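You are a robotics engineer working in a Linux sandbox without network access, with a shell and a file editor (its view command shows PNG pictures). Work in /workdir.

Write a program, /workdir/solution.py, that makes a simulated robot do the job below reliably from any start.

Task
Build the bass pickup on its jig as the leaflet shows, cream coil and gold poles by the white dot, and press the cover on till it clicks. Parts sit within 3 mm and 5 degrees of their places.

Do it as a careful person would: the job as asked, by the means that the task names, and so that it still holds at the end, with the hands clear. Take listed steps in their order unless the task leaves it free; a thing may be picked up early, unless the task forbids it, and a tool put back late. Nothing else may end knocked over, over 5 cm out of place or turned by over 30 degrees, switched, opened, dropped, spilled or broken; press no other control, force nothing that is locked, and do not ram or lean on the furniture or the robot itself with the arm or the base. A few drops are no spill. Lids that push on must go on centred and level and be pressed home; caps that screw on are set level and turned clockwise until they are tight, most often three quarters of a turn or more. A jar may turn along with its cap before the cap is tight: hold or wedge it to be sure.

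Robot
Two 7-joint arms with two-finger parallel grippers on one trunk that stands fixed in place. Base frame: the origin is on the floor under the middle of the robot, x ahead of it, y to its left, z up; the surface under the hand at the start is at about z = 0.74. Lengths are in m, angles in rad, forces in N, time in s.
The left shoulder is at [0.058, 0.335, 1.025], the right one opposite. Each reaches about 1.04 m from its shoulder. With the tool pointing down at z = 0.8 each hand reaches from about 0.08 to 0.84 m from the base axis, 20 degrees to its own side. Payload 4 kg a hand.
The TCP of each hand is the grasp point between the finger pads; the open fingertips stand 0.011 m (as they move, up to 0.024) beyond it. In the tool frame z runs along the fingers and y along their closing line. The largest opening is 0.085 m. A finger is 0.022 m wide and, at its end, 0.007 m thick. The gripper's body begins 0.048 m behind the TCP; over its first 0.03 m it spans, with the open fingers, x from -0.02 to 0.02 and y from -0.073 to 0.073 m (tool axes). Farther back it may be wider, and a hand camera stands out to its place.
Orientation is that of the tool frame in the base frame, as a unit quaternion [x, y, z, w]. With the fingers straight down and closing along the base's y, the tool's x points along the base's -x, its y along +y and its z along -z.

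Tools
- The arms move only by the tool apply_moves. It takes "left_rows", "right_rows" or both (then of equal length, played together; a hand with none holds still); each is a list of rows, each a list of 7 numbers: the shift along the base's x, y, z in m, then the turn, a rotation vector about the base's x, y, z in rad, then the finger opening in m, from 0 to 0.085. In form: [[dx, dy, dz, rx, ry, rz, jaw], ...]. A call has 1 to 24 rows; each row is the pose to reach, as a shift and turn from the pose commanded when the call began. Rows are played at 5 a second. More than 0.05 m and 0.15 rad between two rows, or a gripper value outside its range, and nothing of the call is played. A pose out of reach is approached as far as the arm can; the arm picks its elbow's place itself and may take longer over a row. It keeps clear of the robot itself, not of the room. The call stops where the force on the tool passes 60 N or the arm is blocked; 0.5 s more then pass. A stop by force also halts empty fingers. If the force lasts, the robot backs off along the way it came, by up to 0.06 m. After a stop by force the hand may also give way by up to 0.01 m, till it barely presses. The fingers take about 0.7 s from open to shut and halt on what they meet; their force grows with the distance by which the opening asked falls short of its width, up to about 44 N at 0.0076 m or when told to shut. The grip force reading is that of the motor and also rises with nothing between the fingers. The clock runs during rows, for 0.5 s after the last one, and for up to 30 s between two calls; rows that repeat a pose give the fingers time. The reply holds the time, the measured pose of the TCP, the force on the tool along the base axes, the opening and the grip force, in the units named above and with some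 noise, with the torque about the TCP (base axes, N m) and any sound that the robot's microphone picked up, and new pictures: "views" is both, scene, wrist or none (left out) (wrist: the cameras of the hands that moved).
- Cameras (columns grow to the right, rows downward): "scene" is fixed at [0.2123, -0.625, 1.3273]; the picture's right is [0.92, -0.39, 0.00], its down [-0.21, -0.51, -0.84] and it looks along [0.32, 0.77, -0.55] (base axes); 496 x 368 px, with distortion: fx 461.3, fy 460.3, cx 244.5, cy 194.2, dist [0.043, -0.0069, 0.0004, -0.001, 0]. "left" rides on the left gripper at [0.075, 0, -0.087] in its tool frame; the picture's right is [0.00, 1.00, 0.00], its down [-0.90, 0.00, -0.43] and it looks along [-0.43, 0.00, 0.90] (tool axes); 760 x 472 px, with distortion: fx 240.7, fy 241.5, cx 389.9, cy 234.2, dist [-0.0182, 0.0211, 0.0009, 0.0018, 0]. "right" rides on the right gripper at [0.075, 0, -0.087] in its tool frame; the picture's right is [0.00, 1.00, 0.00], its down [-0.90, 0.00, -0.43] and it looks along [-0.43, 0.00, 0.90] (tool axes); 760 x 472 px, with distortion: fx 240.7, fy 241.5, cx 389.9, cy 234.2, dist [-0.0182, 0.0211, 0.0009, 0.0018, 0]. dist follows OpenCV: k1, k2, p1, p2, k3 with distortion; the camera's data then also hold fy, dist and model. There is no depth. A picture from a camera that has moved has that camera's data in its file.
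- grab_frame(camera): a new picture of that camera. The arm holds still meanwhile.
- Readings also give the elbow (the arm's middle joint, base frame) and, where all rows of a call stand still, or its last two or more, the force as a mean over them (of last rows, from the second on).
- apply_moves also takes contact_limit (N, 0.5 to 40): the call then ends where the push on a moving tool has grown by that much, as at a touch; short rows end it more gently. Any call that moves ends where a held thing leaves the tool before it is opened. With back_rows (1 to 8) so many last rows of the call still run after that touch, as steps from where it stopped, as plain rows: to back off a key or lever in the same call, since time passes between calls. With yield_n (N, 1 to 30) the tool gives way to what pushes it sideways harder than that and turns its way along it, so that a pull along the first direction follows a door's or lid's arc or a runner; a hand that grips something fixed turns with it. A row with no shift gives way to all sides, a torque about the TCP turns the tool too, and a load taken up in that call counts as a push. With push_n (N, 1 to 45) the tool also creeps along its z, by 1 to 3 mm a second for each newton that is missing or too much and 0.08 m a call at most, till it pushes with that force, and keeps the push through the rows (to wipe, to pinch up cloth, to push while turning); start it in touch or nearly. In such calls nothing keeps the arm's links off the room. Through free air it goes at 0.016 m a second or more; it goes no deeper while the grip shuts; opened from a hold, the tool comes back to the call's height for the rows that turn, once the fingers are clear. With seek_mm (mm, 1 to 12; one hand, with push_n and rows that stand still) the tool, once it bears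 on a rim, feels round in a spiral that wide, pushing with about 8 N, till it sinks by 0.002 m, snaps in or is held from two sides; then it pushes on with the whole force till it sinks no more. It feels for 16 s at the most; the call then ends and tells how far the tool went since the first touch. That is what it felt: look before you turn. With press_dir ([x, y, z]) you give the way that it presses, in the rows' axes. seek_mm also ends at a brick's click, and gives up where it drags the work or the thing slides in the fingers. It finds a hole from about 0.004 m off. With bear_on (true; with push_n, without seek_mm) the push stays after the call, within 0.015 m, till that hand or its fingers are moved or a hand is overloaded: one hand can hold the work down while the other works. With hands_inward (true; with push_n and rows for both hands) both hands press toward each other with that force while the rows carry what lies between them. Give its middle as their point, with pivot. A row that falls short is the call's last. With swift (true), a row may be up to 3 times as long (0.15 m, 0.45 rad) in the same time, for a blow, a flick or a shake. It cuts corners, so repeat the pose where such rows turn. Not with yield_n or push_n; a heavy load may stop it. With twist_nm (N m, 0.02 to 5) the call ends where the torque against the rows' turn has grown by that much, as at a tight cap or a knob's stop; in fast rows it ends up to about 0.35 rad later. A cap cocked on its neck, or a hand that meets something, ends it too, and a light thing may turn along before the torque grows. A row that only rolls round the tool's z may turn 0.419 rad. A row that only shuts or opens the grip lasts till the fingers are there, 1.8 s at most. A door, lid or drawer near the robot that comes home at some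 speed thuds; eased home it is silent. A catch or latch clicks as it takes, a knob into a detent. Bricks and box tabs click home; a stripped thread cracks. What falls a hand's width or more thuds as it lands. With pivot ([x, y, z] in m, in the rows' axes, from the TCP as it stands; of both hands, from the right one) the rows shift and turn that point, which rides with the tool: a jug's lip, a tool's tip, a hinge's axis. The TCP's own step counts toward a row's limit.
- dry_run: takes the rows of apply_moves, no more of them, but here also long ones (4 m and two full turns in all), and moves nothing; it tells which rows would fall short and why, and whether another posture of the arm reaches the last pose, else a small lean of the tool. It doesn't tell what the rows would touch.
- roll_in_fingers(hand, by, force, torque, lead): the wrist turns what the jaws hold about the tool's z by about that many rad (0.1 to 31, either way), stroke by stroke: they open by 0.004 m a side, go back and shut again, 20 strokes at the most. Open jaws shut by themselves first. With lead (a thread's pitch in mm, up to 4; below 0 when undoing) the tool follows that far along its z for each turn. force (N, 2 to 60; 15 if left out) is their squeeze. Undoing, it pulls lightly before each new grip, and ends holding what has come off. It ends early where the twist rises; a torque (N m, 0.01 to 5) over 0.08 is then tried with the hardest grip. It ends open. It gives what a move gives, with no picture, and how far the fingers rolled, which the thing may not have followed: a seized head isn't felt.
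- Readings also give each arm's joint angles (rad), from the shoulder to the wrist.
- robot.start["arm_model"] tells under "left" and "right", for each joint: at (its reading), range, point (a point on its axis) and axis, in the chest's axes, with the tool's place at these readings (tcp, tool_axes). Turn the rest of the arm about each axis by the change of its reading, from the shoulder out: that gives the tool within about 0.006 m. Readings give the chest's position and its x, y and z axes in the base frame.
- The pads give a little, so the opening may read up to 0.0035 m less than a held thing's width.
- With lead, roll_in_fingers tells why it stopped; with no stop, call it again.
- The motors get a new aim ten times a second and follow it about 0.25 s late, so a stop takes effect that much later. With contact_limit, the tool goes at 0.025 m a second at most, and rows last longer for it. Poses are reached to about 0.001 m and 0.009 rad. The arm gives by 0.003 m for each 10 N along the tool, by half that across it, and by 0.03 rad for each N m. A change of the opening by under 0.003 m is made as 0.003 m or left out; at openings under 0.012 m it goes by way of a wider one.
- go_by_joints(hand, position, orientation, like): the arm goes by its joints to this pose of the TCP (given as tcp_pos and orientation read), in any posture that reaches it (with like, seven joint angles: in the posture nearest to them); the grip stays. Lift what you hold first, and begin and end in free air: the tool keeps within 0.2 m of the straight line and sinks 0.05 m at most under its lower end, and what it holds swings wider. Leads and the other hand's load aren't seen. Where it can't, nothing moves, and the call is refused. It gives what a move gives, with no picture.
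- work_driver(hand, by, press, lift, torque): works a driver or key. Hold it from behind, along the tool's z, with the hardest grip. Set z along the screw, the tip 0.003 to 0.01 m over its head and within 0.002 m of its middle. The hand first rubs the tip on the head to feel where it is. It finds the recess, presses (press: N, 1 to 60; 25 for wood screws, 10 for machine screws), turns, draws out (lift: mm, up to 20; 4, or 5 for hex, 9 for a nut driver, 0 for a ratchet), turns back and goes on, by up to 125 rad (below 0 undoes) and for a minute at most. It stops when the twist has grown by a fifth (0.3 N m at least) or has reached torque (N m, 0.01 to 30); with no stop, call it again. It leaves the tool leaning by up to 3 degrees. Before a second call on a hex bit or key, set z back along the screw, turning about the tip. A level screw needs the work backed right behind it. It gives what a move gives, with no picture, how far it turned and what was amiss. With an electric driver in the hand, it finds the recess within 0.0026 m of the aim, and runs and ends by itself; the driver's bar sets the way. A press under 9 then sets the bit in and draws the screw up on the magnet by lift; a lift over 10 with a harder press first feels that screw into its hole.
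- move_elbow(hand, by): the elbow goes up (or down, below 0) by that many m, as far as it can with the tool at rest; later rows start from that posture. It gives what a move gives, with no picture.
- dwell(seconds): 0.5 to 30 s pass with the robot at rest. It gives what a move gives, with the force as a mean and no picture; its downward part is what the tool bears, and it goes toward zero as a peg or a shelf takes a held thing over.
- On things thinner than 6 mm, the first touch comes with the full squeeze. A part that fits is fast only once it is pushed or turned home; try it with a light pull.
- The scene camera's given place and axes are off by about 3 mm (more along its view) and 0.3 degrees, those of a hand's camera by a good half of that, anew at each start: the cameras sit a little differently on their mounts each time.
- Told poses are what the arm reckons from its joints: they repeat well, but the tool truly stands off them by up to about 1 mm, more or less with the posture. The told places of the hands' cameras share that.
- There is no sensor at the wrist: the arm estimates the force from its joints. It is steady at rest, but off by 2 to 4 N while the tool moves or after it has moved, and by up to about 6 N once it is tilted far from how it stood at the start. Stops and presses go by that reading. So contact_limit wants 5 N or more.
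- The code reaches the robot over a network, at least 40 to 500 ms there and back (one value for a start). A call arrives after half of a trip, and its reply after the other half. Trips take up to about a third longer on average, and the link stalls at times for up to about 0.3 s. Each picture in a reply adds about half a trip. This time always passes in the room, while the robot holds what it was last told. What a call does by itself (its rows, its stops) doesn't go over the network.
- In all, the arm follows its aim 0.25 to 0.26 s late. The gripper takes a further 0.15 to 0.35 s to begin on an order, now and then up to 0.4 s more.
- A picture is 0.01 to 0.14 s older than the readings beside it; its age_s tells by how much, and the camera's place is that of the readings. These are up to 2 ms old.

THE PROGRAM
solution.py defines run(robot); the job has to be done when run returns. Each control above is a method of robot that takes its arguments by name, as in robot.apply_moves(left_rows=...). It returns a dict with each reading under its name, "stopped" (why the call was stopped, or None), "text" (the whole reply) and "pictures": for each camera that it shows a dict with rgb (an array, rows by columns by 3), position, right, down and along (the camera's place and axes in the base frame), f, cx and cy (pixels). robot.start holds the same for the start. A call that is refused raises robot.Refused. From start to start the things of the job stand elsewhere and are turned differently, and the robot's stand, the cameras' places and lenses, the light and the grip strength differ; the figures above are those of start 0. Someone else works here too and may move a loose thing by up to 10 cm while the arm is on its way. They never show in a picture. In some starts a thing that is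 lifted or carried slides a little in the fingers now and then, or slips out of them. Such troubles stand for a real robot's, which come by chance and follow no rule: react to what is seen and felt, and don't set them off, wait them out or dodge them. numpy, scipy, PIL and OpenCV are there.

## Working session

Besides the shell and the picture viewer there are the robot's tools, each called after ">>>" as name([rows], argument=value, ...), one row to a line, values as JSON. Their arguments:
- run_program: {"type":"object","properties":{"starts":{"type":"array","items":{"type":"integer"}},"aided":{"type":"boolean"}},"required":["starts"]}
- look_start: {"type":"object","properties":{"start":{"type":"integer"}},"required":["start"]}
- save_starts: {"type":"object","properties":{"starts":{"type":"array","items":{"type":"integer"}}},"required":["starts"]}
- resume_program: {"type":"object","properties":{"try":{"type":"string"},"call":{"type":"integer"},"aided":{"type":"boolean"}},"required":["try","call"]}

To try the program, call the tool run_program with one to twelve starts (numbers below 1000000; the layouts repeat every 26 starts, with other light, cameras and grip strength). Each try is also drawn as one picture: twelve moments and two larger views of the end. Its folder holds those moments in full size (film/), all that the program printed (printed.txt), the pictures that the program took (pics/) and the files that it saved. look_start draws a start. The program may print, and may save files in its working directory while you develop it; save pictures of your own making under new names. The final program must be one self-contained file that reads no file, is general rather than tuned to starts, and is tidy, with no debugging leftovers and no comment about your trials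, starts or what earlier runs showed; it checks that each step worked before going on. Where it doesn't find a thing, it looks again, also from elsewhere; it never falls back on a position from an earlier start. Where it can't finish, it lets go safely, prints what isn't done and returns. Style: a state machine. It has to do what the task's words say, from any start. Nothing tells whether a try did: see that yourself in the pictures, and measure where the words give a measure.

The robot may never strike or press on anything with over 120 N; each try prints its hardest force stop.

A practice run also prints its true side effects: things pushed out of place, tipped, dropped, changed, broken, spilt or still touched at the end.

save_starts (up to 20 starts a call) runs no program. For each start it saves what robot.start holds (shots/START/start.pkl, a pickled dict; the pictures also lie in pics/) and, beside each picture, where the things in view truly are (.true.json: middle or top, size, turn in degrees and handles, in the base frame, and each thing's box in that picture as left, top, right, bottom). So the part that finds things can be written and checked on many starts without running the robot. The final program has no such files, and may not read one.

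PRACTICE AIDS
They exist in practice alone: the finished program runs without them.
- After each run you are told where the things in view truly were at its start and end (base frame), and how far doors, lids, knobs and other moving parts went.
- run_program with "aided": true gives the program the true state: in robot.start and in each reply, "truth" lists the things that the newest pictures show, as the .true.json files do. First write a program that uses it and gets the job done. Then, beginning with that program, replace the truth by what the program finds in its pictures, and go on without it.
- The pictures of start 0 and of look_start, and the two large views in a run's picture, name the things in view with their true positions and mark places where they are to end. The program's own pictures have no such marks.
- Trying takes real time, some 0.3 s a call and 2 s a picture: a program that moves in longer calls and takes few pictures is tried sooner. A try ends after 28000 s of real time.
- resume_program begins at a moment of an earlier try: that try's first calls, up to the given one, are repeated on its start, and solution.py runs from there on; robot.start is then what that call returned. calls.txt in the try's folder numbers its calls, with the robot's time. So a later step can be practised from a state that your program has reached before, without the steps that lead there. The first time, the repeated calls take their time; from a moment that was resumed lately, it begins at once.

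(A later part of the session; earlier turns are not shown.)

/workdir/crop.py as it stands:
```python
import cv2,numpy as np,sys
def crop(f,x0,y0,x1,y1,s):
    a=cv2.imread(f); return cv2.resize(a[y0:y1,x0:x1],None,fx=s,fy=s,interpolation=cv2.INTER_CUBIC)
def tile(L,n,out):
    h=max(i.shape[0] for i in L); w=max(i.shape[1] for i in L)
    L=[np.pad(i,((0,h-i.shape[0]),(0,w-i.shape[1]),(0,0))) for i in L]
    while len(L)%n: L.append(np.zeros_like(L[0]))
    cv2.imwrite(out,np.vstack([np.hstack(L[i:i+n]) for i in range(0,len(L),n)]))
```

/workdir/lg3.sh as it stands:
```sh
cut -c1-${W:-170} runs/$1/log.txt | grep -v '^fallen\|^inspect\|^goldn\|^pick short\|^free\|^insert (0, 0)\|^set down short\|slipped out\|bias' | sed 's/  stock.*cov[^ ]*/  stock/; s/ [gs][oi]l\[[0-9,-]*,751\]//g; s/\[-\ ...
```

```bash
cd /workdir; bash lg3.sh 022_start50 | cut -c1-220 | head -100
```

```text
block ferrite bar [639. 128. 743.] 0.86 0.0
  stock bas[481,133,749] cre[727,64,747] bla[768,-77,747] fer[639,128,743] gol[735,
== [0] v20 t=72.9 base plate [481. 133. 749.] right twist 131 lean  open 59 fits True cost 0.6 
seated [0.3 0.3 1.3] [-1.3 -0.4  0.2] 0.86
== [1] v24 t=107.2 ferrite bar [639. 128. 743.] left twist 213 lean  open 26 fits True cost 2.4 
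   ! align left False ['stopped in row 5 (left hand): the held thing left the tool; the commanded pose is now the measured one']
block ferrite bar [ 871. -278.  746.] 0.61 0.2
block ferrite bar [ 658. -269.  746.] 0.66 0.0
block ferrite bar [ 941. -276.  746.] 0.56 0.2
  stock cre[727,63,747] bla[768,-77,747] fer[658,-269,746]/90 sil
== [1] v40 t=153.6 ferrite bar [ 658. -269.  746.] right twist 83 lean [-6. 26.] open 78 fits False cost 28.7 [443. -43. 772.]
ferrite bar: the fingers did not get it
block ferrite bar [643. 124. 743.] 0.52 0.0
block ferrite bar [640. 125. 746.] 0.71 0.0
block ferrite bar [ 835. -443.  746.] 0.5 0.2
block ferrite bar [ 956. -276.  746.] 0.56 0.2
  stock cre[727,63,747] bla[768,-77,747] fer[640,125,746]/90 sil[
ferrite bar: cannot be got at
block ferrite bar [641. 125. 746.] 0.61 0.0
block ferrite bar [ 835. -443.  746.] 0.5 0.0
  stock cre[727,64,747] bla[768,-77,747] fer[641,125,746]/90 sil[
ferrite bar: cannot be got at
block ferrite bar [641. 125. 746.] 0.76 0.0
  stock cre[727,63,747] bla[768,-77,747] fer[641,125,746]/90 sil[
ferrite bar: cannot be got at
block ferrite bar [642. 126. 743.] 0.54 0.0
block ferrite bar [641. 125. 746.] 0.77 0.0
  stock cre[727,63,747] bla[768,-77,747] fer[641,125,746]/90 sil[
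ferrite bar: cannot be got at
block ferrite bar [641. 125. 746.] 0.57 0.0
  stock cre[727,63,747] bla[768,-77,747] fer[641,125,746]/90 sil[
ferrite bar: cannot be got at
block ferrite bar [641. 125. 746.] 0.64 0.0
block ferrite bar [771. -87. 746.] 0.51 0.0
block ferrite bar [ 629. -148.  746.] 0.58 0.0
block ferrite bar [ 657. -148.  746.] 0.52 0.0
  stock cre[727,63,747] bla[768,-77,747] fer[641,125,746]/90 sil[
ferrite bar: cannot be got at
block ferrite bar [640. 124. 746.] 0.7 0.0
  stock cre[726,63,747] bla[768,-77,747] fer[640,124,746]/90 sil[
ferrite bar: cannot be got at
block ferrite bar [641. 125. 746.] 0.58 0.0
  stock cre[727,63,747] bla[768,-77,747] fer[641,125,746]/90 sil[
ferrite bar: cannot be got at
block ferrite bar [641. 125. 746.] 0.72 0.0
  stock cre[726,63,747] bla[768,-77,747] fer[641,125,746]/90 sil[
ferrite bar: cannot be got at
block ferrite bar [642. 126. 743.] 0.52 0.0
block ferrite bar [641. 125. 746.] 0.71 0.0
  stock cre[727,63,747] bla[768,-77,747] fer[641,125,746]/90 sil[
ferrite bar: cannot be got at
block ferrite bar [641. 125. 746.] 0.63 0.0
  stock cre[727,64,747] bla[768,-77,747] fer[641,125,746]/90 sil[
ferrite bar: cannot be got at
block ferrite bar [641. 125. 746.] 0.69 0.0
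block ferrite bar [ 629. -147.  746.] 0.57 0.0
  stock cre[726,63,747] bla[768,-77,747] fer[641,125,746]/90 sil[
ferrite bar: cannot be got at
block ferrite bar [640. 125. 743.] 0.56 0.0
block ferrite bar [640. 125. 746.] 0.7 0.0
  stock cre[726,63,747] bla[768,-77,747] fer[640,125,746]/90 sil[
ferrite bar: cannot be got at
Stopped (cannot be got at). Not done: ferrite bar, cream coil, black coil, gold pole, gold pole, gold pole, gold pole, silver pole, silver pole, silver pole, silver pole,
```

```bash
cd /workdir; ls runs/022_start27 runs/022_start27/film; grep -n "black coil \[477" -A25 runs/022_start27/log.txt | cut -c1-330; cat dv.py; cat t17.py
```

```text
runs/022_start27:
calls.txt
film
film.png
log.txt
moves.pkl
pics
printed.txt
solution.py
views.pkl

runs/022_start27/film:
00_0s.png
01_28s.png
02_56s.png
03_98s.png
04_125s.png
05_162s.png
06_205s.png
07_255s.png
08_315s.png
09_473s.png
10_609s.png
11_752s.png
59:== [3] v36 t=270.1 black coil [477. 140. 747.] left twist 114 lean [-0.  0.] open 36 fits True cost 0.4 
60-inspect [ 0.2  0.  -0. ] 0.87
61-pick short -0.6 width 0.022
62-free [ 0.9  0.1 -1.6] -0.7 0.86 held [-0.3  0.2 -0. ] [ 0.  0. -0.] 0.86
63-   ! insert left False ['left hand out of reach, approached as far as the arm can: row 1 (row 1: joint 1 at its end (1 is at the shoulder); short by 0.004 m and 0.0 rad)']
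64-   ! insert left False ['left hand out of reach, approached as far as the arm can: row 6 (row 6: joint 1 at its end (1 is at the shoulder); short by 0.003 m and 0.0 rad)']
65-insert (0, 0) 16.0 [-0.3  3. ]
66-   ! insert left False ['left hand out of reach, approached as far as the arm can: row 1 (row 1: joint 1 at its end (1 is at the shoulder); short by 0.003 m and 0.0 rad)']
67-insert (0, 0) 10.2 [0.8 2.8]
68-   ! check left False ['left hand out of reach, approached as far as the arm can: row 1 (row 1: joint 1 at its end (1 is at the shoulder); short by 0.009 m and 0.017 rad)']
69-   ! check left False ['left hand out of reach, approached as far as the arm can: row 1 (row 1: joint 1 at its end (1 is at the shoulder); short by 0.016 m and 0.017 rad)']
70-seated [-0.9 -1.6 16.7] [-1.  -0.1  0. ] 0.0
71-black coil: is not on its seat
72-   ! check left False ['left hand out of reach, approached as far as the arm can: row 3 (row 3: joint 1 at its end (1 is at the shoulder); short by 0.006 m and 0.0 rad)']
73-  stock pol[624,-80,748] cov[773,-158,751] gol[447,-61,751] gol[494,-33,751] gol[582,18,751] gol[727,-19,751] sil[557,88,751] sil[469,48,751] sil[523,39,751] sil[535,-118,751]
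74-black coil: not in sight
75-fallen [395. 538. 787.] 37 0.14
76-fallen [364. 544. 761.] 42 0.53
77-fallen [571. 545. 748.] 42 0.0
78-fallen [554. 545. 748.] 42 0.0
79-  stock pol[623,-80,748] cov[773,-159,751] gol[447,-62,751] gol[494,-33,751] gol[726,-19,751] gol[582,18,751] sil[557,88,751] sil[535,-118,751] sil[469,48,751] sil[523,39,751]
80-black coil: not in sight
81-   ! survey left False ['left hand out of reach, approached as far as the arm can: row 4 (row 4: joint 1 at its end (1 is at the shoulder); short by 0.014 m and 0.0 rad)']
82-   ! survey right False ['left hand out of reach, approached as far as the arm can: row 4 (row 4: joint 1 at its end (1 is at the shoulder); short by 0.014 m and 0.0 rad)']
83-   ! survey left False ['left hand out of reach, approached as far as the arm can: row 2 (row 2: joint 1 at its end (1 is at the shoulder); short by 0.023 m and 0.035 rad)']
84-   ! survey right False ['left hand out of reach, approached as far as the arm can: row 2 (row 2: joint 1 at its end (1 is at the shoulder); short by 0.023 m and 0.035 rad)']
import sys,time
exec(''.join(open(f).read() for f in sorted(__import__('glob').glob('/workdir/p[1-8]_*.py'))))
S=sys.modules[__name__]
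from dev_load import *
from crop import tile
SH={s.name:s for s in (JIG,HOLDER,PLATE,BAR,CREAM,BLACK,COVER,GOLD,SILVER)}
def load(d):
    H,V=load_run(S,glob.glob(f'/workdir/runs/{d}*')[0])
    for v in V:
        h=FakeHand(v.hand.name); h.mount=v.meta['mount']; h.told_mount=v.hand.told_mount; v.hand=h
    return V
def show(v,items=(),box=(240,130,540,400),s=2):
    x0,y0,x1,y1=box
    im=cv2.resize(np.clip(v.rgb[y0:y1,x0:x1,::-1]*1.2,0,255).astype(np.uint8),None,fx=s,fy=s,interpolation=cv2.INTER_CUBIC)
    for k,(sh,pl) in enumerate(items):
        _,px,_=edges_in(v,sh,pl,v.clear)
        for u in px: cv2.circle(im,tuple(np.round(((u-(x0,y0)+.5)*s-.5)*8).astype(int)),6,((0,255,0),(255,0,255),(255,255,0))[k%3],-1,cv2.LINE_AA,3)
    cv2.putText(im,f'{v.tag} {v.meta["step"]} {v.hand.name[0]}',(4,16),0,.55,(255,255,255),1)
    return im
if __name__=='__main__':
    V=load(sys.argv[1]); idx=eval('np.r_['+sys.argv[2]+']'); s=float(sys.argv[3]) if len(sys.argv)>3 else 1.5
    bx=eval(sys.argv[4]) if len(sys.argv)>4 else (240,130,540,400)
    tile([show(V[i],s=s,box=bx) for i in idx],min(len(idx),int(1800/((bx[2]-bx[0])*s))),'/workdir/v/a.png')
import pickle,sys,glob,numpy as np
np.set_printoptions(suppress=True,linewidth=200,precision=1)
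M=pickle.load(open(glob.glob(f'runs/{sys.argv[1]}')[0]+'/moves.pkl','rb'))
for m in M:
    if m['tag'] in ('inspect','pick','align','insert') and int(sys.argv[2])<=m['step']<=int(sys.argv[3]):
        e=(m['tool']-m['goal'])[:3,3]*1e3; d=(m['goal']-m['before'])[:3,3]*1e3
        print(m['step'],m['tag'][:5],m['hand'][0],'move',d.round(0),'err',e.round(1),'F',m['force'],(m['stopped'] or '')[:90])
```

```bash
cd /workdir; cat p1_core.py p2_shapes.py
```

```text
from dataclasses import dataclass, field
from functools import cache, cached_property, partial
from itertools import chain, product

import cv2
import numpy as np
from scipy.spatial.transform import Rotation

MM = 0.001
DEG = np.pi / 180


# --------------------------------------------------------------------------------------
# Poses (4 x 4 matrices)
# --------------------------------------------------------------------------------------

def pose(position=(0, 0, 0), turn=(0, 0, 0)):
    """A pose from a position and a rotation vector."""
    result = np.eye(4)
    result[:3, :3] = Rotation.from_rotvec(turn).as_matrix()
    result[:3, 3] = position
    return result


def flat(x, y, z, yaw):
    return pose((x, y, z), (0, 0, yaw))


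def shifted(start, shift):
    """The pose moved along the base's axes."""
    return pose(shift) @ start


def raised(start, height):
    return shifted(start, (0, 0, height))


def carry(frame, points):
    """Points given in a frame, in the frame's parent."""
    return np.asarray(points, float) @ frame[:3, :3].T + frame[:3, 3]


def inverse(frame):
    return np.linalg.inv(frame)


def turn_of(frame):
    return Rotation.from_matrix(frame[:3, :3]).as_rotvec()


def yaw_of(frame):
    return np.arctan2(frame[1, 0], frame[0, 0])


def tilt_of(frame):
    """The angle between a frame's z and the vertical, whichever end is up."""
    return np.arccos(min(1.0, abs(frame[2, 2])))


def wrapped(angle, period=2 * np.pi):
    return (angle + period / 2) % period - period / 2


POINTING_DOWN = pose(turn=(0, np.pi, 0))
HALF_TURN = pose(turn=(0, 0, np.pi))


def tool_pose(position, yaw, lean=(0, 0)):
    """The tool pointing down, turned by yaw, with its tip then swung along lean (x, y; rad)."""
    return pose(position, (lean[1], -lean[0], 0)) @ flat(0, 0, 0, yaw) @ POINTING_DOWN


def tool_angles(tool):
    """The yaw and the lean of a tool pose."""
    out = tool[:2, 2]
    lean = out * np.arccos(np.clip(-tool[2, 2], -1, 1)) / max(np.linalg.norm(out), 1e-9)
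    return yaw_of(pose(turn=(-lean[1], lean[0], 0)) @ tool @ POINTING_DOWN), lean


def close(first, second, distance, angle):
    """Whether two poses differ by less than a distance and an angle."""
    offset = inverse(first) @ second
    return np.linalg.norm(offset[:3, 3]) < distance and np.linalg.norm(turn_of(offset)) < angle


# --------------------------------------------------------------------------------------
# Shapes. A thing's frame lies in the middle of its foot, with x along its length.
# An edge sample is a row of 10: point, tangent, outward direction, and whether the inner
# side is the brighter (1), the darker (-1) or either (0).
# --------------------------------------------------------------------------------------

HOLE_ROW = np.array([-28.5, -9.5, 9.5, 28.5]) * MM
ROW_OFFSET = 11.3 * MM
POLE_RADIUS = 4.75 * MM
POLE_LENGTH = 22 * MM


def ring(x, y, z, radius, count, shade=0):
    angle = (np.arange(count) + 0.5) * 2 * np.pi / count
    cos, sin, zero = np.cos(angle), np.sin(angle), np.zeros(count)
    return np.column_stack([x + radius * cos, y + radius * sin, zero + z,
                            -sin, cos, zero, cos, sin, zero, zero + shade])


def outline(corners, z, spacing, spare=1.5 * MM, least=3):
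    """Samples along a counter-clockwise polygon, clear of its corners."""
    rows = []
    for start, end in zip(corners, np.roll(corners, -1, 0)):
        length = np.linalg.norm(end - start)
        tx, ty = (end - start) / length
        for run in np.linspace(spare, length - spare, max(least, int(length / spacing))):
            rows.append([start[0] + tx * run, start[1] + ty * run, z, tx, ty, 0, ty, -tx, 0, 0])
    return np.array(rows)


def rectangle(half_x, half_y):
    return np.array([(1, -1), (1, 1), (-1, 1), (-1, -1)]) * (half_x, half_y)


def box(low, high):
    return np.array(list(product(*zip(low, high))))


def coil_outline():
    rows = []
    for sx, sy in product((-1, 1), repeat=2):
        arc = ring(sx * 34 * MM, sy * 2 * MM, 13 * MM, 9 * MM, 16)
        rows.append(arc[(arc[:, 6] * sx > 0) & (arc[:, 7] * sy > 0)])
    straight = outline(rectangle(34 * MM, 11 * MM), 13 * MM, 4 * MM)
    return np.vstack(rows + [straight[straight[:, 6] == 0]])


def holes(xs, ys, z, radius, count, shade=-1):
    return np.vstack([ring(x, y, z, radius, count, shade) for x in xs for y in ys])


@dataclass(eq=False)
class Shape:
    """A block with an outline (rim), marks on its top and a colour relative to the table's."""
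    name: str
    size: np.ndarray
    face: float
    colour: tuple
    rim: np.ndarray
    wall: float = 0.0
    marks: np.ndarray = field(default_factory=lambda: np.zeros((0, 10)))
    solids: list = field(default_factory=list)

    def edges(self, eye):
        """What shows from the eye: the outline against the background, and the marks."""
        level = self.rim[:, 2].max(initial=0)
        facing = ((eye - self.rim[:, :3]) * self.rim[:, 6:9]).sum(1) > 0
        foot = self.rim[facing != (eye[2] < level - self.wall)]
        foot[:, 2] -= self.wall
        return np.vstack([self.rim[facing != (eye[2] > level)], foot] + [self.marks] * int(eye[2] > level))

    def body_points(self):
        """Points that show the shape's colour."""
        points = np.full((21, 3), self.face)
        points[:, 0] = np.linspace(-0.36, 0.36, len(points)) * self.size[0]
        points[:, 1] = np.resize((-0.38, 0.38), len(points)) * self.size[1]
        return points

    def corners(self, margin=0.0):
        half = self.size[:2] / 2 + margin
        return box((*-half, 0), (*half, self.size[2]))


class Pole(Shape):
    def edges(self, eye):
        """The ends that show from the eye and the two sides of the barrel."""
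        toward = eye[:2] / max(np.linalg.norm(eye[:2]), 1e-9)
        rows = []
        for end, shoulder, shows in ((POLE_LENGTH, POLE_LENGTH - MM, eye[2] > POLE_LENGTH + 0.02),
                                     (0, MM, eye[2] < -0.02)):
            circle = ring(0, 0, shoulder, POLE_RADIUS, 20)
            if shows:
                rows += [circle, ring(0, 0, end, POLE_RADIUS - MM, 12)]
            else:
                rows.append(circle[circle[:, 6:8] @ toward > 0.3])
        slant = np.linalg.norm(eye[:2]) / np.linalg.norm(eye)
        for sign, z in product((-1, 1), np.linspace(2 * MM, 20 * MM, int(12 * slant))):
            nx, ny = -sign * toward[1], sign * toward[0]
            rows.append([[nx * POLE_RADIUS, ny * POLE_RADIUS, z, 0, 0, 1, nx, ny, 0, 0]])
        return np.vstack(rows)


def millimetres(*values):
    return np.array(values, float) * MM


def blocks(*sizes):
    """Boxes on the foot, mirrored in x and y: (x, y, half length, half width, height) in mm."""
    return [box((sx * x - dx, sy * y - dy, 0), (sx * x + dx, sy * y + dy, z)) * MM
            for x, y, dx, dy, z in sizes for sx, sy in product((-1, 1), repeat=2)]


# A colour is a range each of brightness, of red over green and of green over blue.
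PLATE_CORNERS = millimetres((46, -25), (46, -7), (60, -7), (60, 7), (46, 7), (46, 25))
COIL_MARKS = np.vstack([holes(HOLE_ROW, [0], 13 * MM, 5.05 * MM, 16),
                        holes(millimetres(-38.2, 38.2), [0], 13 * MM, 1.9 * MM, 8)])
BAR_RIM = outline(rectangle(31.85 * MM, 5.95 * MM), 5.65 * MM, 1.5 * MM, least=12)
JIG_SCREWS = holes(millimetres(-69, 69), millimetres(-39, 39), 20.2 * MM, 3.5 * MM, 16, 1)
JIG_DOT = ring(0, 38 * MM, 20 * MM, 7 * MM, 32, 1)

JIG = Shape("jig", millimetres(160, 100, 20), 20 * MM, ((0.25, 0.85), (0.27, 0.85), (0.02, 0.36)),
            outline(rectangle(80 * MM, 50 * MM), 19.5 * MM, 8 * MM, 4 * MM), 19.5 * MM,
            np.vstack([JIG_SCREWS, JIG_DOT]), blocks((40, 25, 40, 25, 20), (54, 0, 2, 2, 28)))
JIG_MARKS = Shape("jig's marks", JIG.size, JIG.face, JIG.colour, np.zeros((0, 10)), 0.0, JIG.marks)
HOLDER = Shape("pole holder", millimetres(144, 72, 15), 15 * MM,
               ((0.65, 1.4), (0.18, 0.45), (0.2, 0.46)),
               outline(rectangle(72 * MM, 36 * MM), 15 * MM, 6 * MM), 15 * MM)
PLATE = Shape("base plate", millimetres(120, 50, 17.5), 1.5 * MM,
              ((0.3, 2.5), (-0.15, 0.65), (0.42, 1.2)),
              outline(np.vstack([PLATE_CORNERS, -PLATE_CORNERS]), 1.5 * MM, 3 * MM), 1.5 * MM,
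              holes(millimetres(-54, 54), [0], 1.1 * MM, 2.5 * MM, 12, 0),
              blocks((23, 12.5, 23, 12.5, 1.5), (53, 0, 7, 7, 1.5), (20, 21.5, 20, 1, 7.5),
                     (38.2, 11.3, 1.5, 1.5, 17.5)))
BAR = Shape("ferrite bar", millimetres(64, 12, 6), 6 * MM, ((0.3, 0.72), (-0.1, 0.14), (-0.15, 0.1)),
            BAR_RIM, 5.2 * MM, BAR_RIM[BAR_RIM[:, 3] == 0])
CREAM = Shape("cream coil", millimetres(86, 22, 13), 13 * MM, ((0.95, 2.5), (-0.1, 0.16), (0.09, 0.34)),
              coil_outline(), 0.6 * MM, COIL_MARKS)
BLACK = Shape("black coil", millimetres(86, 22, 13), 13 * MM, ((0.12, 0.52), (-0.12, 0.2), (-0.15, 0.16)),
              coil_outline(), 0.6 * MM, COIL_MARKS)
COVER = Shape("cover", millimetres(92, 50, 21), 21 * MM, ((0.25, 1.2), (0.85, 2.0), (-0.15, 0.15)),
              outline(rectangle(46 * MM, 25 * MM), 21 * MM, 4 * MM, 4 * MM), 21 * MM,
              holes(HOLE_ROW, (-ROW_OFFSET, ROW_OFFSET), 21 * MM, 5.6 * MM, 12))
GOLD = Pole("gold pole", millimetres(9.5, 9.5, 22), POLE_LENGTH,
            ((0.2, 2.5), (-0.15, 0.7), (0.3, 1.3)), ring(0, 0, POLE_LENGTH, POLE_RADIUS, 16))
SILVER = Pole("silver pole", GOLD.size, POLE_LENGTH,
              ((0.3, 2.5), (-0.15, 0.2), (-0.15, 0.2)), GOLD.rim)
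POLE_HEAD = Shape("pole's head", GOLD.size, POLE_LENGTH, GOLD.colour,
                  ring(0, 0, POLE_LENGTH - MM, POLE_RADIUS, 24), 0.0,
                  ring(0, 0, POLE_LENGTH, POLE_RADIUS - MM, 16))
TABLE_COLOUR = ((0.5, 1.3), (-0.07, 0.09), (-0.08, 0.09))


def tip_length(width):
    """How far the fingertips stand beyond the TCP at this opening."""
    return np.interp(width, millimetres(0, 22, 35, 50, 60, 70, 85),
                     millimetres(24, 24, 23.1, 21, 18.9, 16.3, 11.2))


def finger_hulls(width):
    """Corner points, in the tool frame, of each finger's pad, back and links."""
    gap, tip = width / 2, tip_length(width)
    pad = box((-11 * MM, gap, tip - 40 * MM), (11 * MM, gap + 7 * MM, tip))
    back = box((-9 * MM, gap + 7 * MM, tip - 50 * MM), (9 * MM, gap + 15 * MM, tip - 11 * MM))
    links = np.vstack([box((-19 * MM, gap + 2 * MM, tip - 46 * MM), (19 * MM, gap + 22 * MM, tip - 38 * MM)),
                       box((-20 * MM, 8 * MM, -70 * MM), (20 * MM, 73 * MM, -55 * MM))])
    return [hull * (1, sign, 1) for hull in (pad, back, links) for sign in (-1, 1)]
```

```bash
cd /workdir; sed -n 1,330p p3_vision.py
```

```text
# --------------------------------------------------------------------------------------
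# Pictures
# --------------------------------------------------------------------------------------

def sample(image, pixels, blend=cv2.INTER_LINEAR):
    """The image at a 2D array of pixel positions; zero off the picture."""
    return cv2.remap(image, pixels.astype(np.float32), None, blend)


def likeness(tones, colour):
    """From 0 to 1: how well tones lie in the ranges of a colour."""
    low, high = np.array(colour, np.float32).T
    return np.clip(0.5 + np.minimum(tones - low, high - tones) / (0.12, 0.06, 0.06), 0, 1).min(-1)


def camera_pose(picture):
    """The camera's pose as the robot tells it."""
    axes = np.column_stack([picture[axis] for axis in ("right", "down", "along")])
    return pose(picture["position"], Rotation.from_matrix(axes).as_rotvec())


class View:
    """A picture from a hand's camera, with the hand as it stood then."""

    def __init__(self, picture, hand):
        self.hand, self.tool, self.width = hand, hand.tool, hand.width
        self.rgb = np.asarray(picture["rgb"], np.float32)
        self.focal = np.array([picture["f"], picture.get("fy", picture["f"])])
        self.middle = np.array([picture["cx"], picture["cy"]])
        self.dist = np.array(picture.get("dist", np.zeros(5)), float)
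        self.grains = {}

    @property
    def camera(self):
        return self.tool @ self.hand.mount

    def project(self, points, camera=None):
        """The pixels of points of the base frame; far off the picture for those out of view."""
        camera = self.camera if camera is None else camera
        local = (np.asarray(points) - camera[:3, 3]) @ camera[:3, :3]
        depth = np.maximum(local[..., 2], 1e-4)
        x, y = np.clip(local[..., 0] / depth, -3, 3), np.clip(local[..., 1] / depth, -3, 3)
        k1, k2, p1, p2, k3 = self.dist
        r2 = x * x + y * y
        capped = np.minimum(r2, 4.0)
        scale = 1 + capped * (k1 + capped * (k2 + capped * k3))
        return np.stack([x * scale + 2 * p1 * x * y + p2 * (r2 + 2 * x * x),
                         y * scale + 2 * p2 * x * y + p1 * (r2 + 2 * y * y)],
                        -1) * self.focal + self.middle

    def mask_without(self, hulls, mask):
        """A copy of the mask with the pictures of these convex bodies cut out."""
        mask = mask.copy()
        for hull in hulls:
            corners = cv2.convexHull(np.round(self.project(hull)).astype(np.int32))
            cv2.fillConvexPoly(mask, corners, 0)
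        return mask

    @cached_property
    def clear(self):
        """1 where the gripper does not cover the picture."""
        mask = np.zeros(self.rgb.shape[:2], np.float32)
        palm = self.project(carry(self.tool, (0, 0, -40 * MM)))[1]
        mask[3:int(palm), 3:-3] = 1
        mask = self.mask_without([carry(self.tool, hull) for hull in finger_hulls(self.width)], mask)
        return cv2.erode(mask, np.ones((3, 3), np.uint8))

    @cached_property
    def tones(self):
        """Brightness, red over green and green over blue, all relative to the table's grey."""
        rgb = cv2.GaussianBlur(self.rgb, (0, 0), 0.7)
        pixels = rgb[::4, ::4][self.clear[::4, ::4] > 0]
        peak = pixels.max(1)
        grey = pixels[(peak - pixels.min(1) < 0.3 * peak) & (peak > 50)]
        rgb = rgb / np.median(grey if len(grey) > 100 else pixels + 1, 0)
        bright = rgb.mean(2)
        return np.dstack([bright, (rgb[..., 0] - rgb[..., 1]) / (bright + 0.02),
                          (rgb[..., 1] - rgb[..., 2]) / (bright + 0.02)]).astype(np.float32)

    def grain(self, *kind):
        if kind not in self.grains:
            self.grains[kind] = edge_field(self.rgb, *kind)
        return self.grains[kind]


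def edge_field(rgb, blur, crisp=False):
    """Each pixel's edge direction as a doubled angle, 1 long on clear edges, 0 on plain areas.

    With crisp, the soft edges of shadows do not count."""
    level = np.sqrt(cv2.GaussianBlur(rgb, (0, 0), blur) + 10)
    gx, gy = (cv2.Sobel(level, -1, dx, 1 - dx) / 8 for dx in (1, 0))
    xx, yy, xy = (gx * gx).mean(2), (gy * gy).mean(2), (gx * gy).mean(2)
    weight = 1 / (xx + yy + 0.012)
    if crisp:
        weight *= 1.15 * np.clip((xx + yy) / (cv2.GaussianBlur(xx + yy, (0, 0), 2.5) + 1e-6) - 0.7, 0, 1)
    return np.dstack([xx - yy, 2 * xy]) * weight[..., None]


# --------------------------------------------------------------------------------------
# Fitting shapes to pictures
# --------------------------------------------------------------------------------------

def edges_in(view, shape, place, mask):
    """The shape's edge samples that are open to the view, their pixels and outward normals."""
    edges = shape.edges(carry(inverse(place), view.camera[:3, 3]))
    pixels, along, out = (view.project(carry(place, edges[:, :3] + 1e-4 * shift))
                          for shift in (0, edges[:, 3:6], edges[:, 6:9]))
    normals = (along - pixels)[:, ::-1] * (1, -1)
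    normals /= np.linalg.norm(normals, axis=1, keepdims=True) + 1e-12
    normals *= np.where(((out - pixels) * normals).sum(1) < 0, -1, 1)[:, None]
    shown = sample(mask, pixels[None])[0] > 0.99
    return edges[shown], pixels[shown], normals[shown]


def projected(view, trials, points):
    """The pixels of a thing's points, a row for each trial pose."""
    return view.project(points @ trials[:, :3, :3].transpose(0, 2, 1) + trials[:, None, :3, 3])


def agreement(views, shape, place, trials, blur=0.7):
    """For each trial pose near a place: how well the pictures' edges bear it out (up to 1)."""
    total, count = np.zeros(len(trials)), 0
    for view in views:
        edges, _, normals = edges_in(view, shape, place, view.clear)
        if len(edges):
            doubled = np.column_stack([normals[:, 0] ** 2 - normals[:, 1] ** 2, 2 * normals.prod(1)])
            grain = view.grain(blur, shape is BAR and blur < 1)
            total += (sample(grain, projected(view, trials, edges[:, :3])) * doubled).sum((1, 2))
            count += len(edges)
    return total / max(count, 20)


def support(views, shape, place):
    return agreement(views, shape, place, place[None])[0]


def varied(place, steps):
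    """The place moved by each row of steps along and about its own axes."""
    moves = np.tile(np.eye(4), (len(steps), 1, 1))
    moves[:, :3, :3], moves[:, :3, 3] = Rotation.from_rotvec(steps[:, 3:]).as_matrix(), steps[:, :3]
    return place @ moves


def comb(views, shape, place, reach, step):
    """The best pose on a grid round a place, with a reach and a step for each of its own axes."""
    counts = np.round(reach / np.maximum(step, 1e-9))
    trials = varied(place, np.array(list(product(*(np.arange(-count, count + 1) for count in counts)))) * step)
    return trials[np.argmax(agreement(views, shape, place, trials))]


def home_in(views, shape, place):
    """The best pose in all six freedoms, by random trials that close in on colour and edges."""
    draws = np.random.default_rng(0)
    mean, spread = np.zeros(6), np.diag(freedom(6, 4, 7, 12, 9, 5) ** 2)
    for blur in (2.5,) * 6 + (1.4,) * 5 + (0.7,) * 4:
        steps = draws.multivariate_normal(mean, spread, 400)
        trials = varied(place, steps)
        score = agreement(views, shape, varied(place, mean[None])[0], trials, blur) + 0.4 * np.mean(
            [likeness(sample(view.tones, projected(view, trials, shape.body_points())), shape.colour)
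             for view in views], (0, 2))
        best = steps[np.argsort(score)[-40:]]
        mean, spread = best.mean(0), 0.25 * spread + 0.75 * np.cov(best.T)
    return refine(views, shape, varied(place, mean[None])[0], freedom(1.5, 1.5, 1.5, 3, 2, 1.5))


def nearest_edges(view, shape, place, reach, mask):
    """Edge samples paired with the strongest picture edge within reach (pixels) of each."""
    edges, pixels, normals = edges_in(view, shape, place, mask)
    if not len(edges):
        return edges[:, :3], pixels, normals
    offsets = np.arange(-reach - 0.75, reach + 0.76, 0.25)
    profile = sample(view.rgb, pixels[:, None] + normals[:, None] * offsets[:, None], cv2.INTER_CUBIC)
    fall = profile[:, :-4] - profile[:, 4:]
    strength = np.where(edges[:, 9:] == 0, np.linalg.norm(fall, axis=2),
                        fall.sum(2) * edges[:, 9:] / np.sqrt(3))
    peak = strength.argmax(1)
    good = (peak > 0) & (peak < strength.shape[1] - 1) & (strength.max(1) > 6)
    before, at, after = (strength[good, peak[good] + step] for step in (-1, 0, 1))
    found = offsets[peak[good] + 2] + 0.125 * (before - after) / np.minimum(before - 2 * at + after, -1e-6)
    return edges[good, :3], pixels[good] + normals[good] * found[:, None], normals[good]


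def adjust(views, pairs, placed, guess, reach):
    """The values, each of unit spread, for which placed(values) lays the samples on their edges."""
    def misses(values):
        place = placed(values)
        return np.concatenate([((view.project(carry(place, points)) - pixels) * normals).sum(1)
                               for view, (points, pixels, normals) in zip(views, pairs)])

    unit = np.eye(len(guess))
    for _ in range(4):
        off = misses(guess)
        slopes = np.array([misses(guess + 0.01 * step) - off for step in unit]) / 0.01
        weighted = slopes / (0.25 + (off / (0.6 * reach)) ** 2)
        guess = guess - np.linalg.solve(weighted @ slopes.T + unit, weighted @ off + guess)
    return guess


def refine(views, shape, place, spread, hidden=(), reaches=(2.5, 1.5, 1.25), expected=None):
    """Fits a pose to the edges; spread is how far it may stray from the expected, by axis."""
    expected = place if expected is None else expected
    masks = [view.mask_without(hidden, view.clear) for view in views]
    spread = np.maximum(spread, 1e-7)
    offset = inverse(expected) @ place
    guess = np.r_[offset[:3, 3], turn_of(offset)] / spread

    def placed(values):
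        return expected @ pose(*np.split(values * spread, 2))

    for reach in reaches:
        pairs = [nearest_edges(view, shape, placed(guess), reach, mask)
                 for view, mask in zip(views, masks)]
        guess = adjust(views, pairs, placed, guess, reach)
    return placed(guess)


def freedom(x=0.0, y=0.0, z=0.0, roll=0.0, pitch=0.0, yaw=0.0):
    """Six amounts from millimetres and degrees."""
    return np.array([x * MM, y * MM, z * MM, roll * DEG, pitch * DEG, yaw * DEG])


def colour_share(views, shape, place):
    """How much of a block's top has its colour, in the view where most has."""
    shares = [0.0]
    for view in views:
        pixels = view.project(carry(place, shape.body_points()))[None]
        shown = sample(view.clear, pixels)[0] > 0.99
        if shown.sum() > 5:
            shares.append(likeness(sample(view.tones, pixels)[0][shown], shape.colour).mean())
    return max(shares)


def best_views(views, place, count):
    """The views that show a place from nearest and most from above."""
    around = carry(place, box((-0.012, -0.012, 0), (0.012, 0.012, 0.02)))
    rated = []
    for view in views:
        ray = view.camera[:3, 3] - place[:3, 3]
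        if sample(view.clear, view.project(around)[None]).min() > 0.99:
            rated.append((np.linalg.norm(ray) ** 2 / ray[2], len(rated), view))
    return [view for *_, view in sorted(rated)[:count]]


# --------------------------------------------------------------------------------------
# Finding things on the table
# --------------------------------------------------------------------------------------

LEAST_MERIT, SURE_MERIT = 0.56, 0.72


class Plan:
    """A grid over the table: rows run along the base's x, columns along its y."""

    def __init__(self, low, high, cell):
        self.low, self.cell = np.array(low), cell
        self.xy = np.dstack(np.meshgrid(np.arange(low[0], high[0], cell),
                                        np.arange(low[1], high[1], cell), indexing="ij"))

    def seen(self, view, z):
        """The pixel of each cell at this height, and how well the view shows it."""
        points = np.dstack([self.xy, np.full(self.xy.shape[:2], z)])
        pixels = view.project(points).astype(np.float32)
        ray = view.camera[:3, 3] - points
        steep = ray[..., 2] / np.linalg.norm(ray, axis=2)
        shown = sample(cv2.erode(view.clear, np.ones((7, 7), np.uint8)), pixels)
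        return pixels, (shown * np.where(steep > 0.5, steep ** 4, 0)).astype(np.float32)

    def blend(self, views, z, layer):
        """The mean over the views of layer(view, pixels)."""
        total, weights = 0, 0.05
        for view in views:
            pixels, weight = self.seen(view, z)
            if weight.any():
                values = np.atleast_3d(layer(view, pixels))
                total, weights = total + values * weight[..., None], weights + weight[..., None]
        return (total / weights).astype(np.float32)

    def cells(self, points):
        """Column and row of points of the base frame."""
        return ((np.asarray(points)[..., :2] - self.low) / self.cell)[..., ::-1]

    def cover(self, image, points, value):
        corners = cv2.convexHull(np.round(self.cells(points)).astype(np.int32))
        cv2.fillConvexPoly(image, corners, value)

    def peaks(self, score, apart, floor, count):
        """The strongest local maxima, as (row, column)."""
        size = 2 * int(apart / self.cell) + 1
        top = (score >= cv2.dilate(score, np.ones((size, size), np.uint8))) & (score > floor)
        cells = []
        for cell in sorted(zip(*np.nonzero(top)), key=lambda cell: -score[cell]):
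            if len(cells) < count and all(np.hypot(*np.subtract(cell, other)) > size / 2 for other in cells):
                cells.append(cell)
        return cells


@dataclass(eq=False)
class Thing:
    shape: Shape
    place: np.ndarray

    def corners(self, margin=0.0):
        return carry(self.place, self.shape.corners(margin))

    @property
    def middle(self):
        return carry(self.place, (0, 0, self.shape.size[2] / 2))

    @property
    def solids(self):
        return [carry(self.place, solid) for solid in self.shape.solids] or [self.corners()]

    @property
    def on_its_side(self):
        return tilt_of(self.place) > 55 * DEG

    def sliding(self, shift, turn):
        """The freedom, by its own axes, that it has on a level surface (mm, degrees)."""
        upward = abs(self.place[2, :3]) > 0.7
        turns = turn * upward * (1, 1, not isinstance(self.shape, Pole))
        return freedom(*shift * ~upward, *turns)

    def distance(self, point):
        """How far a point lies from its outline, as seen from above; 0 inside."""
        outline = cv2.convexHull(self.corners()[:, :2].astype(np.float32))
        return max(0.0, -cv2.pointPolygonTest(outline, tuple(map(float, point[:2])), True))
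```

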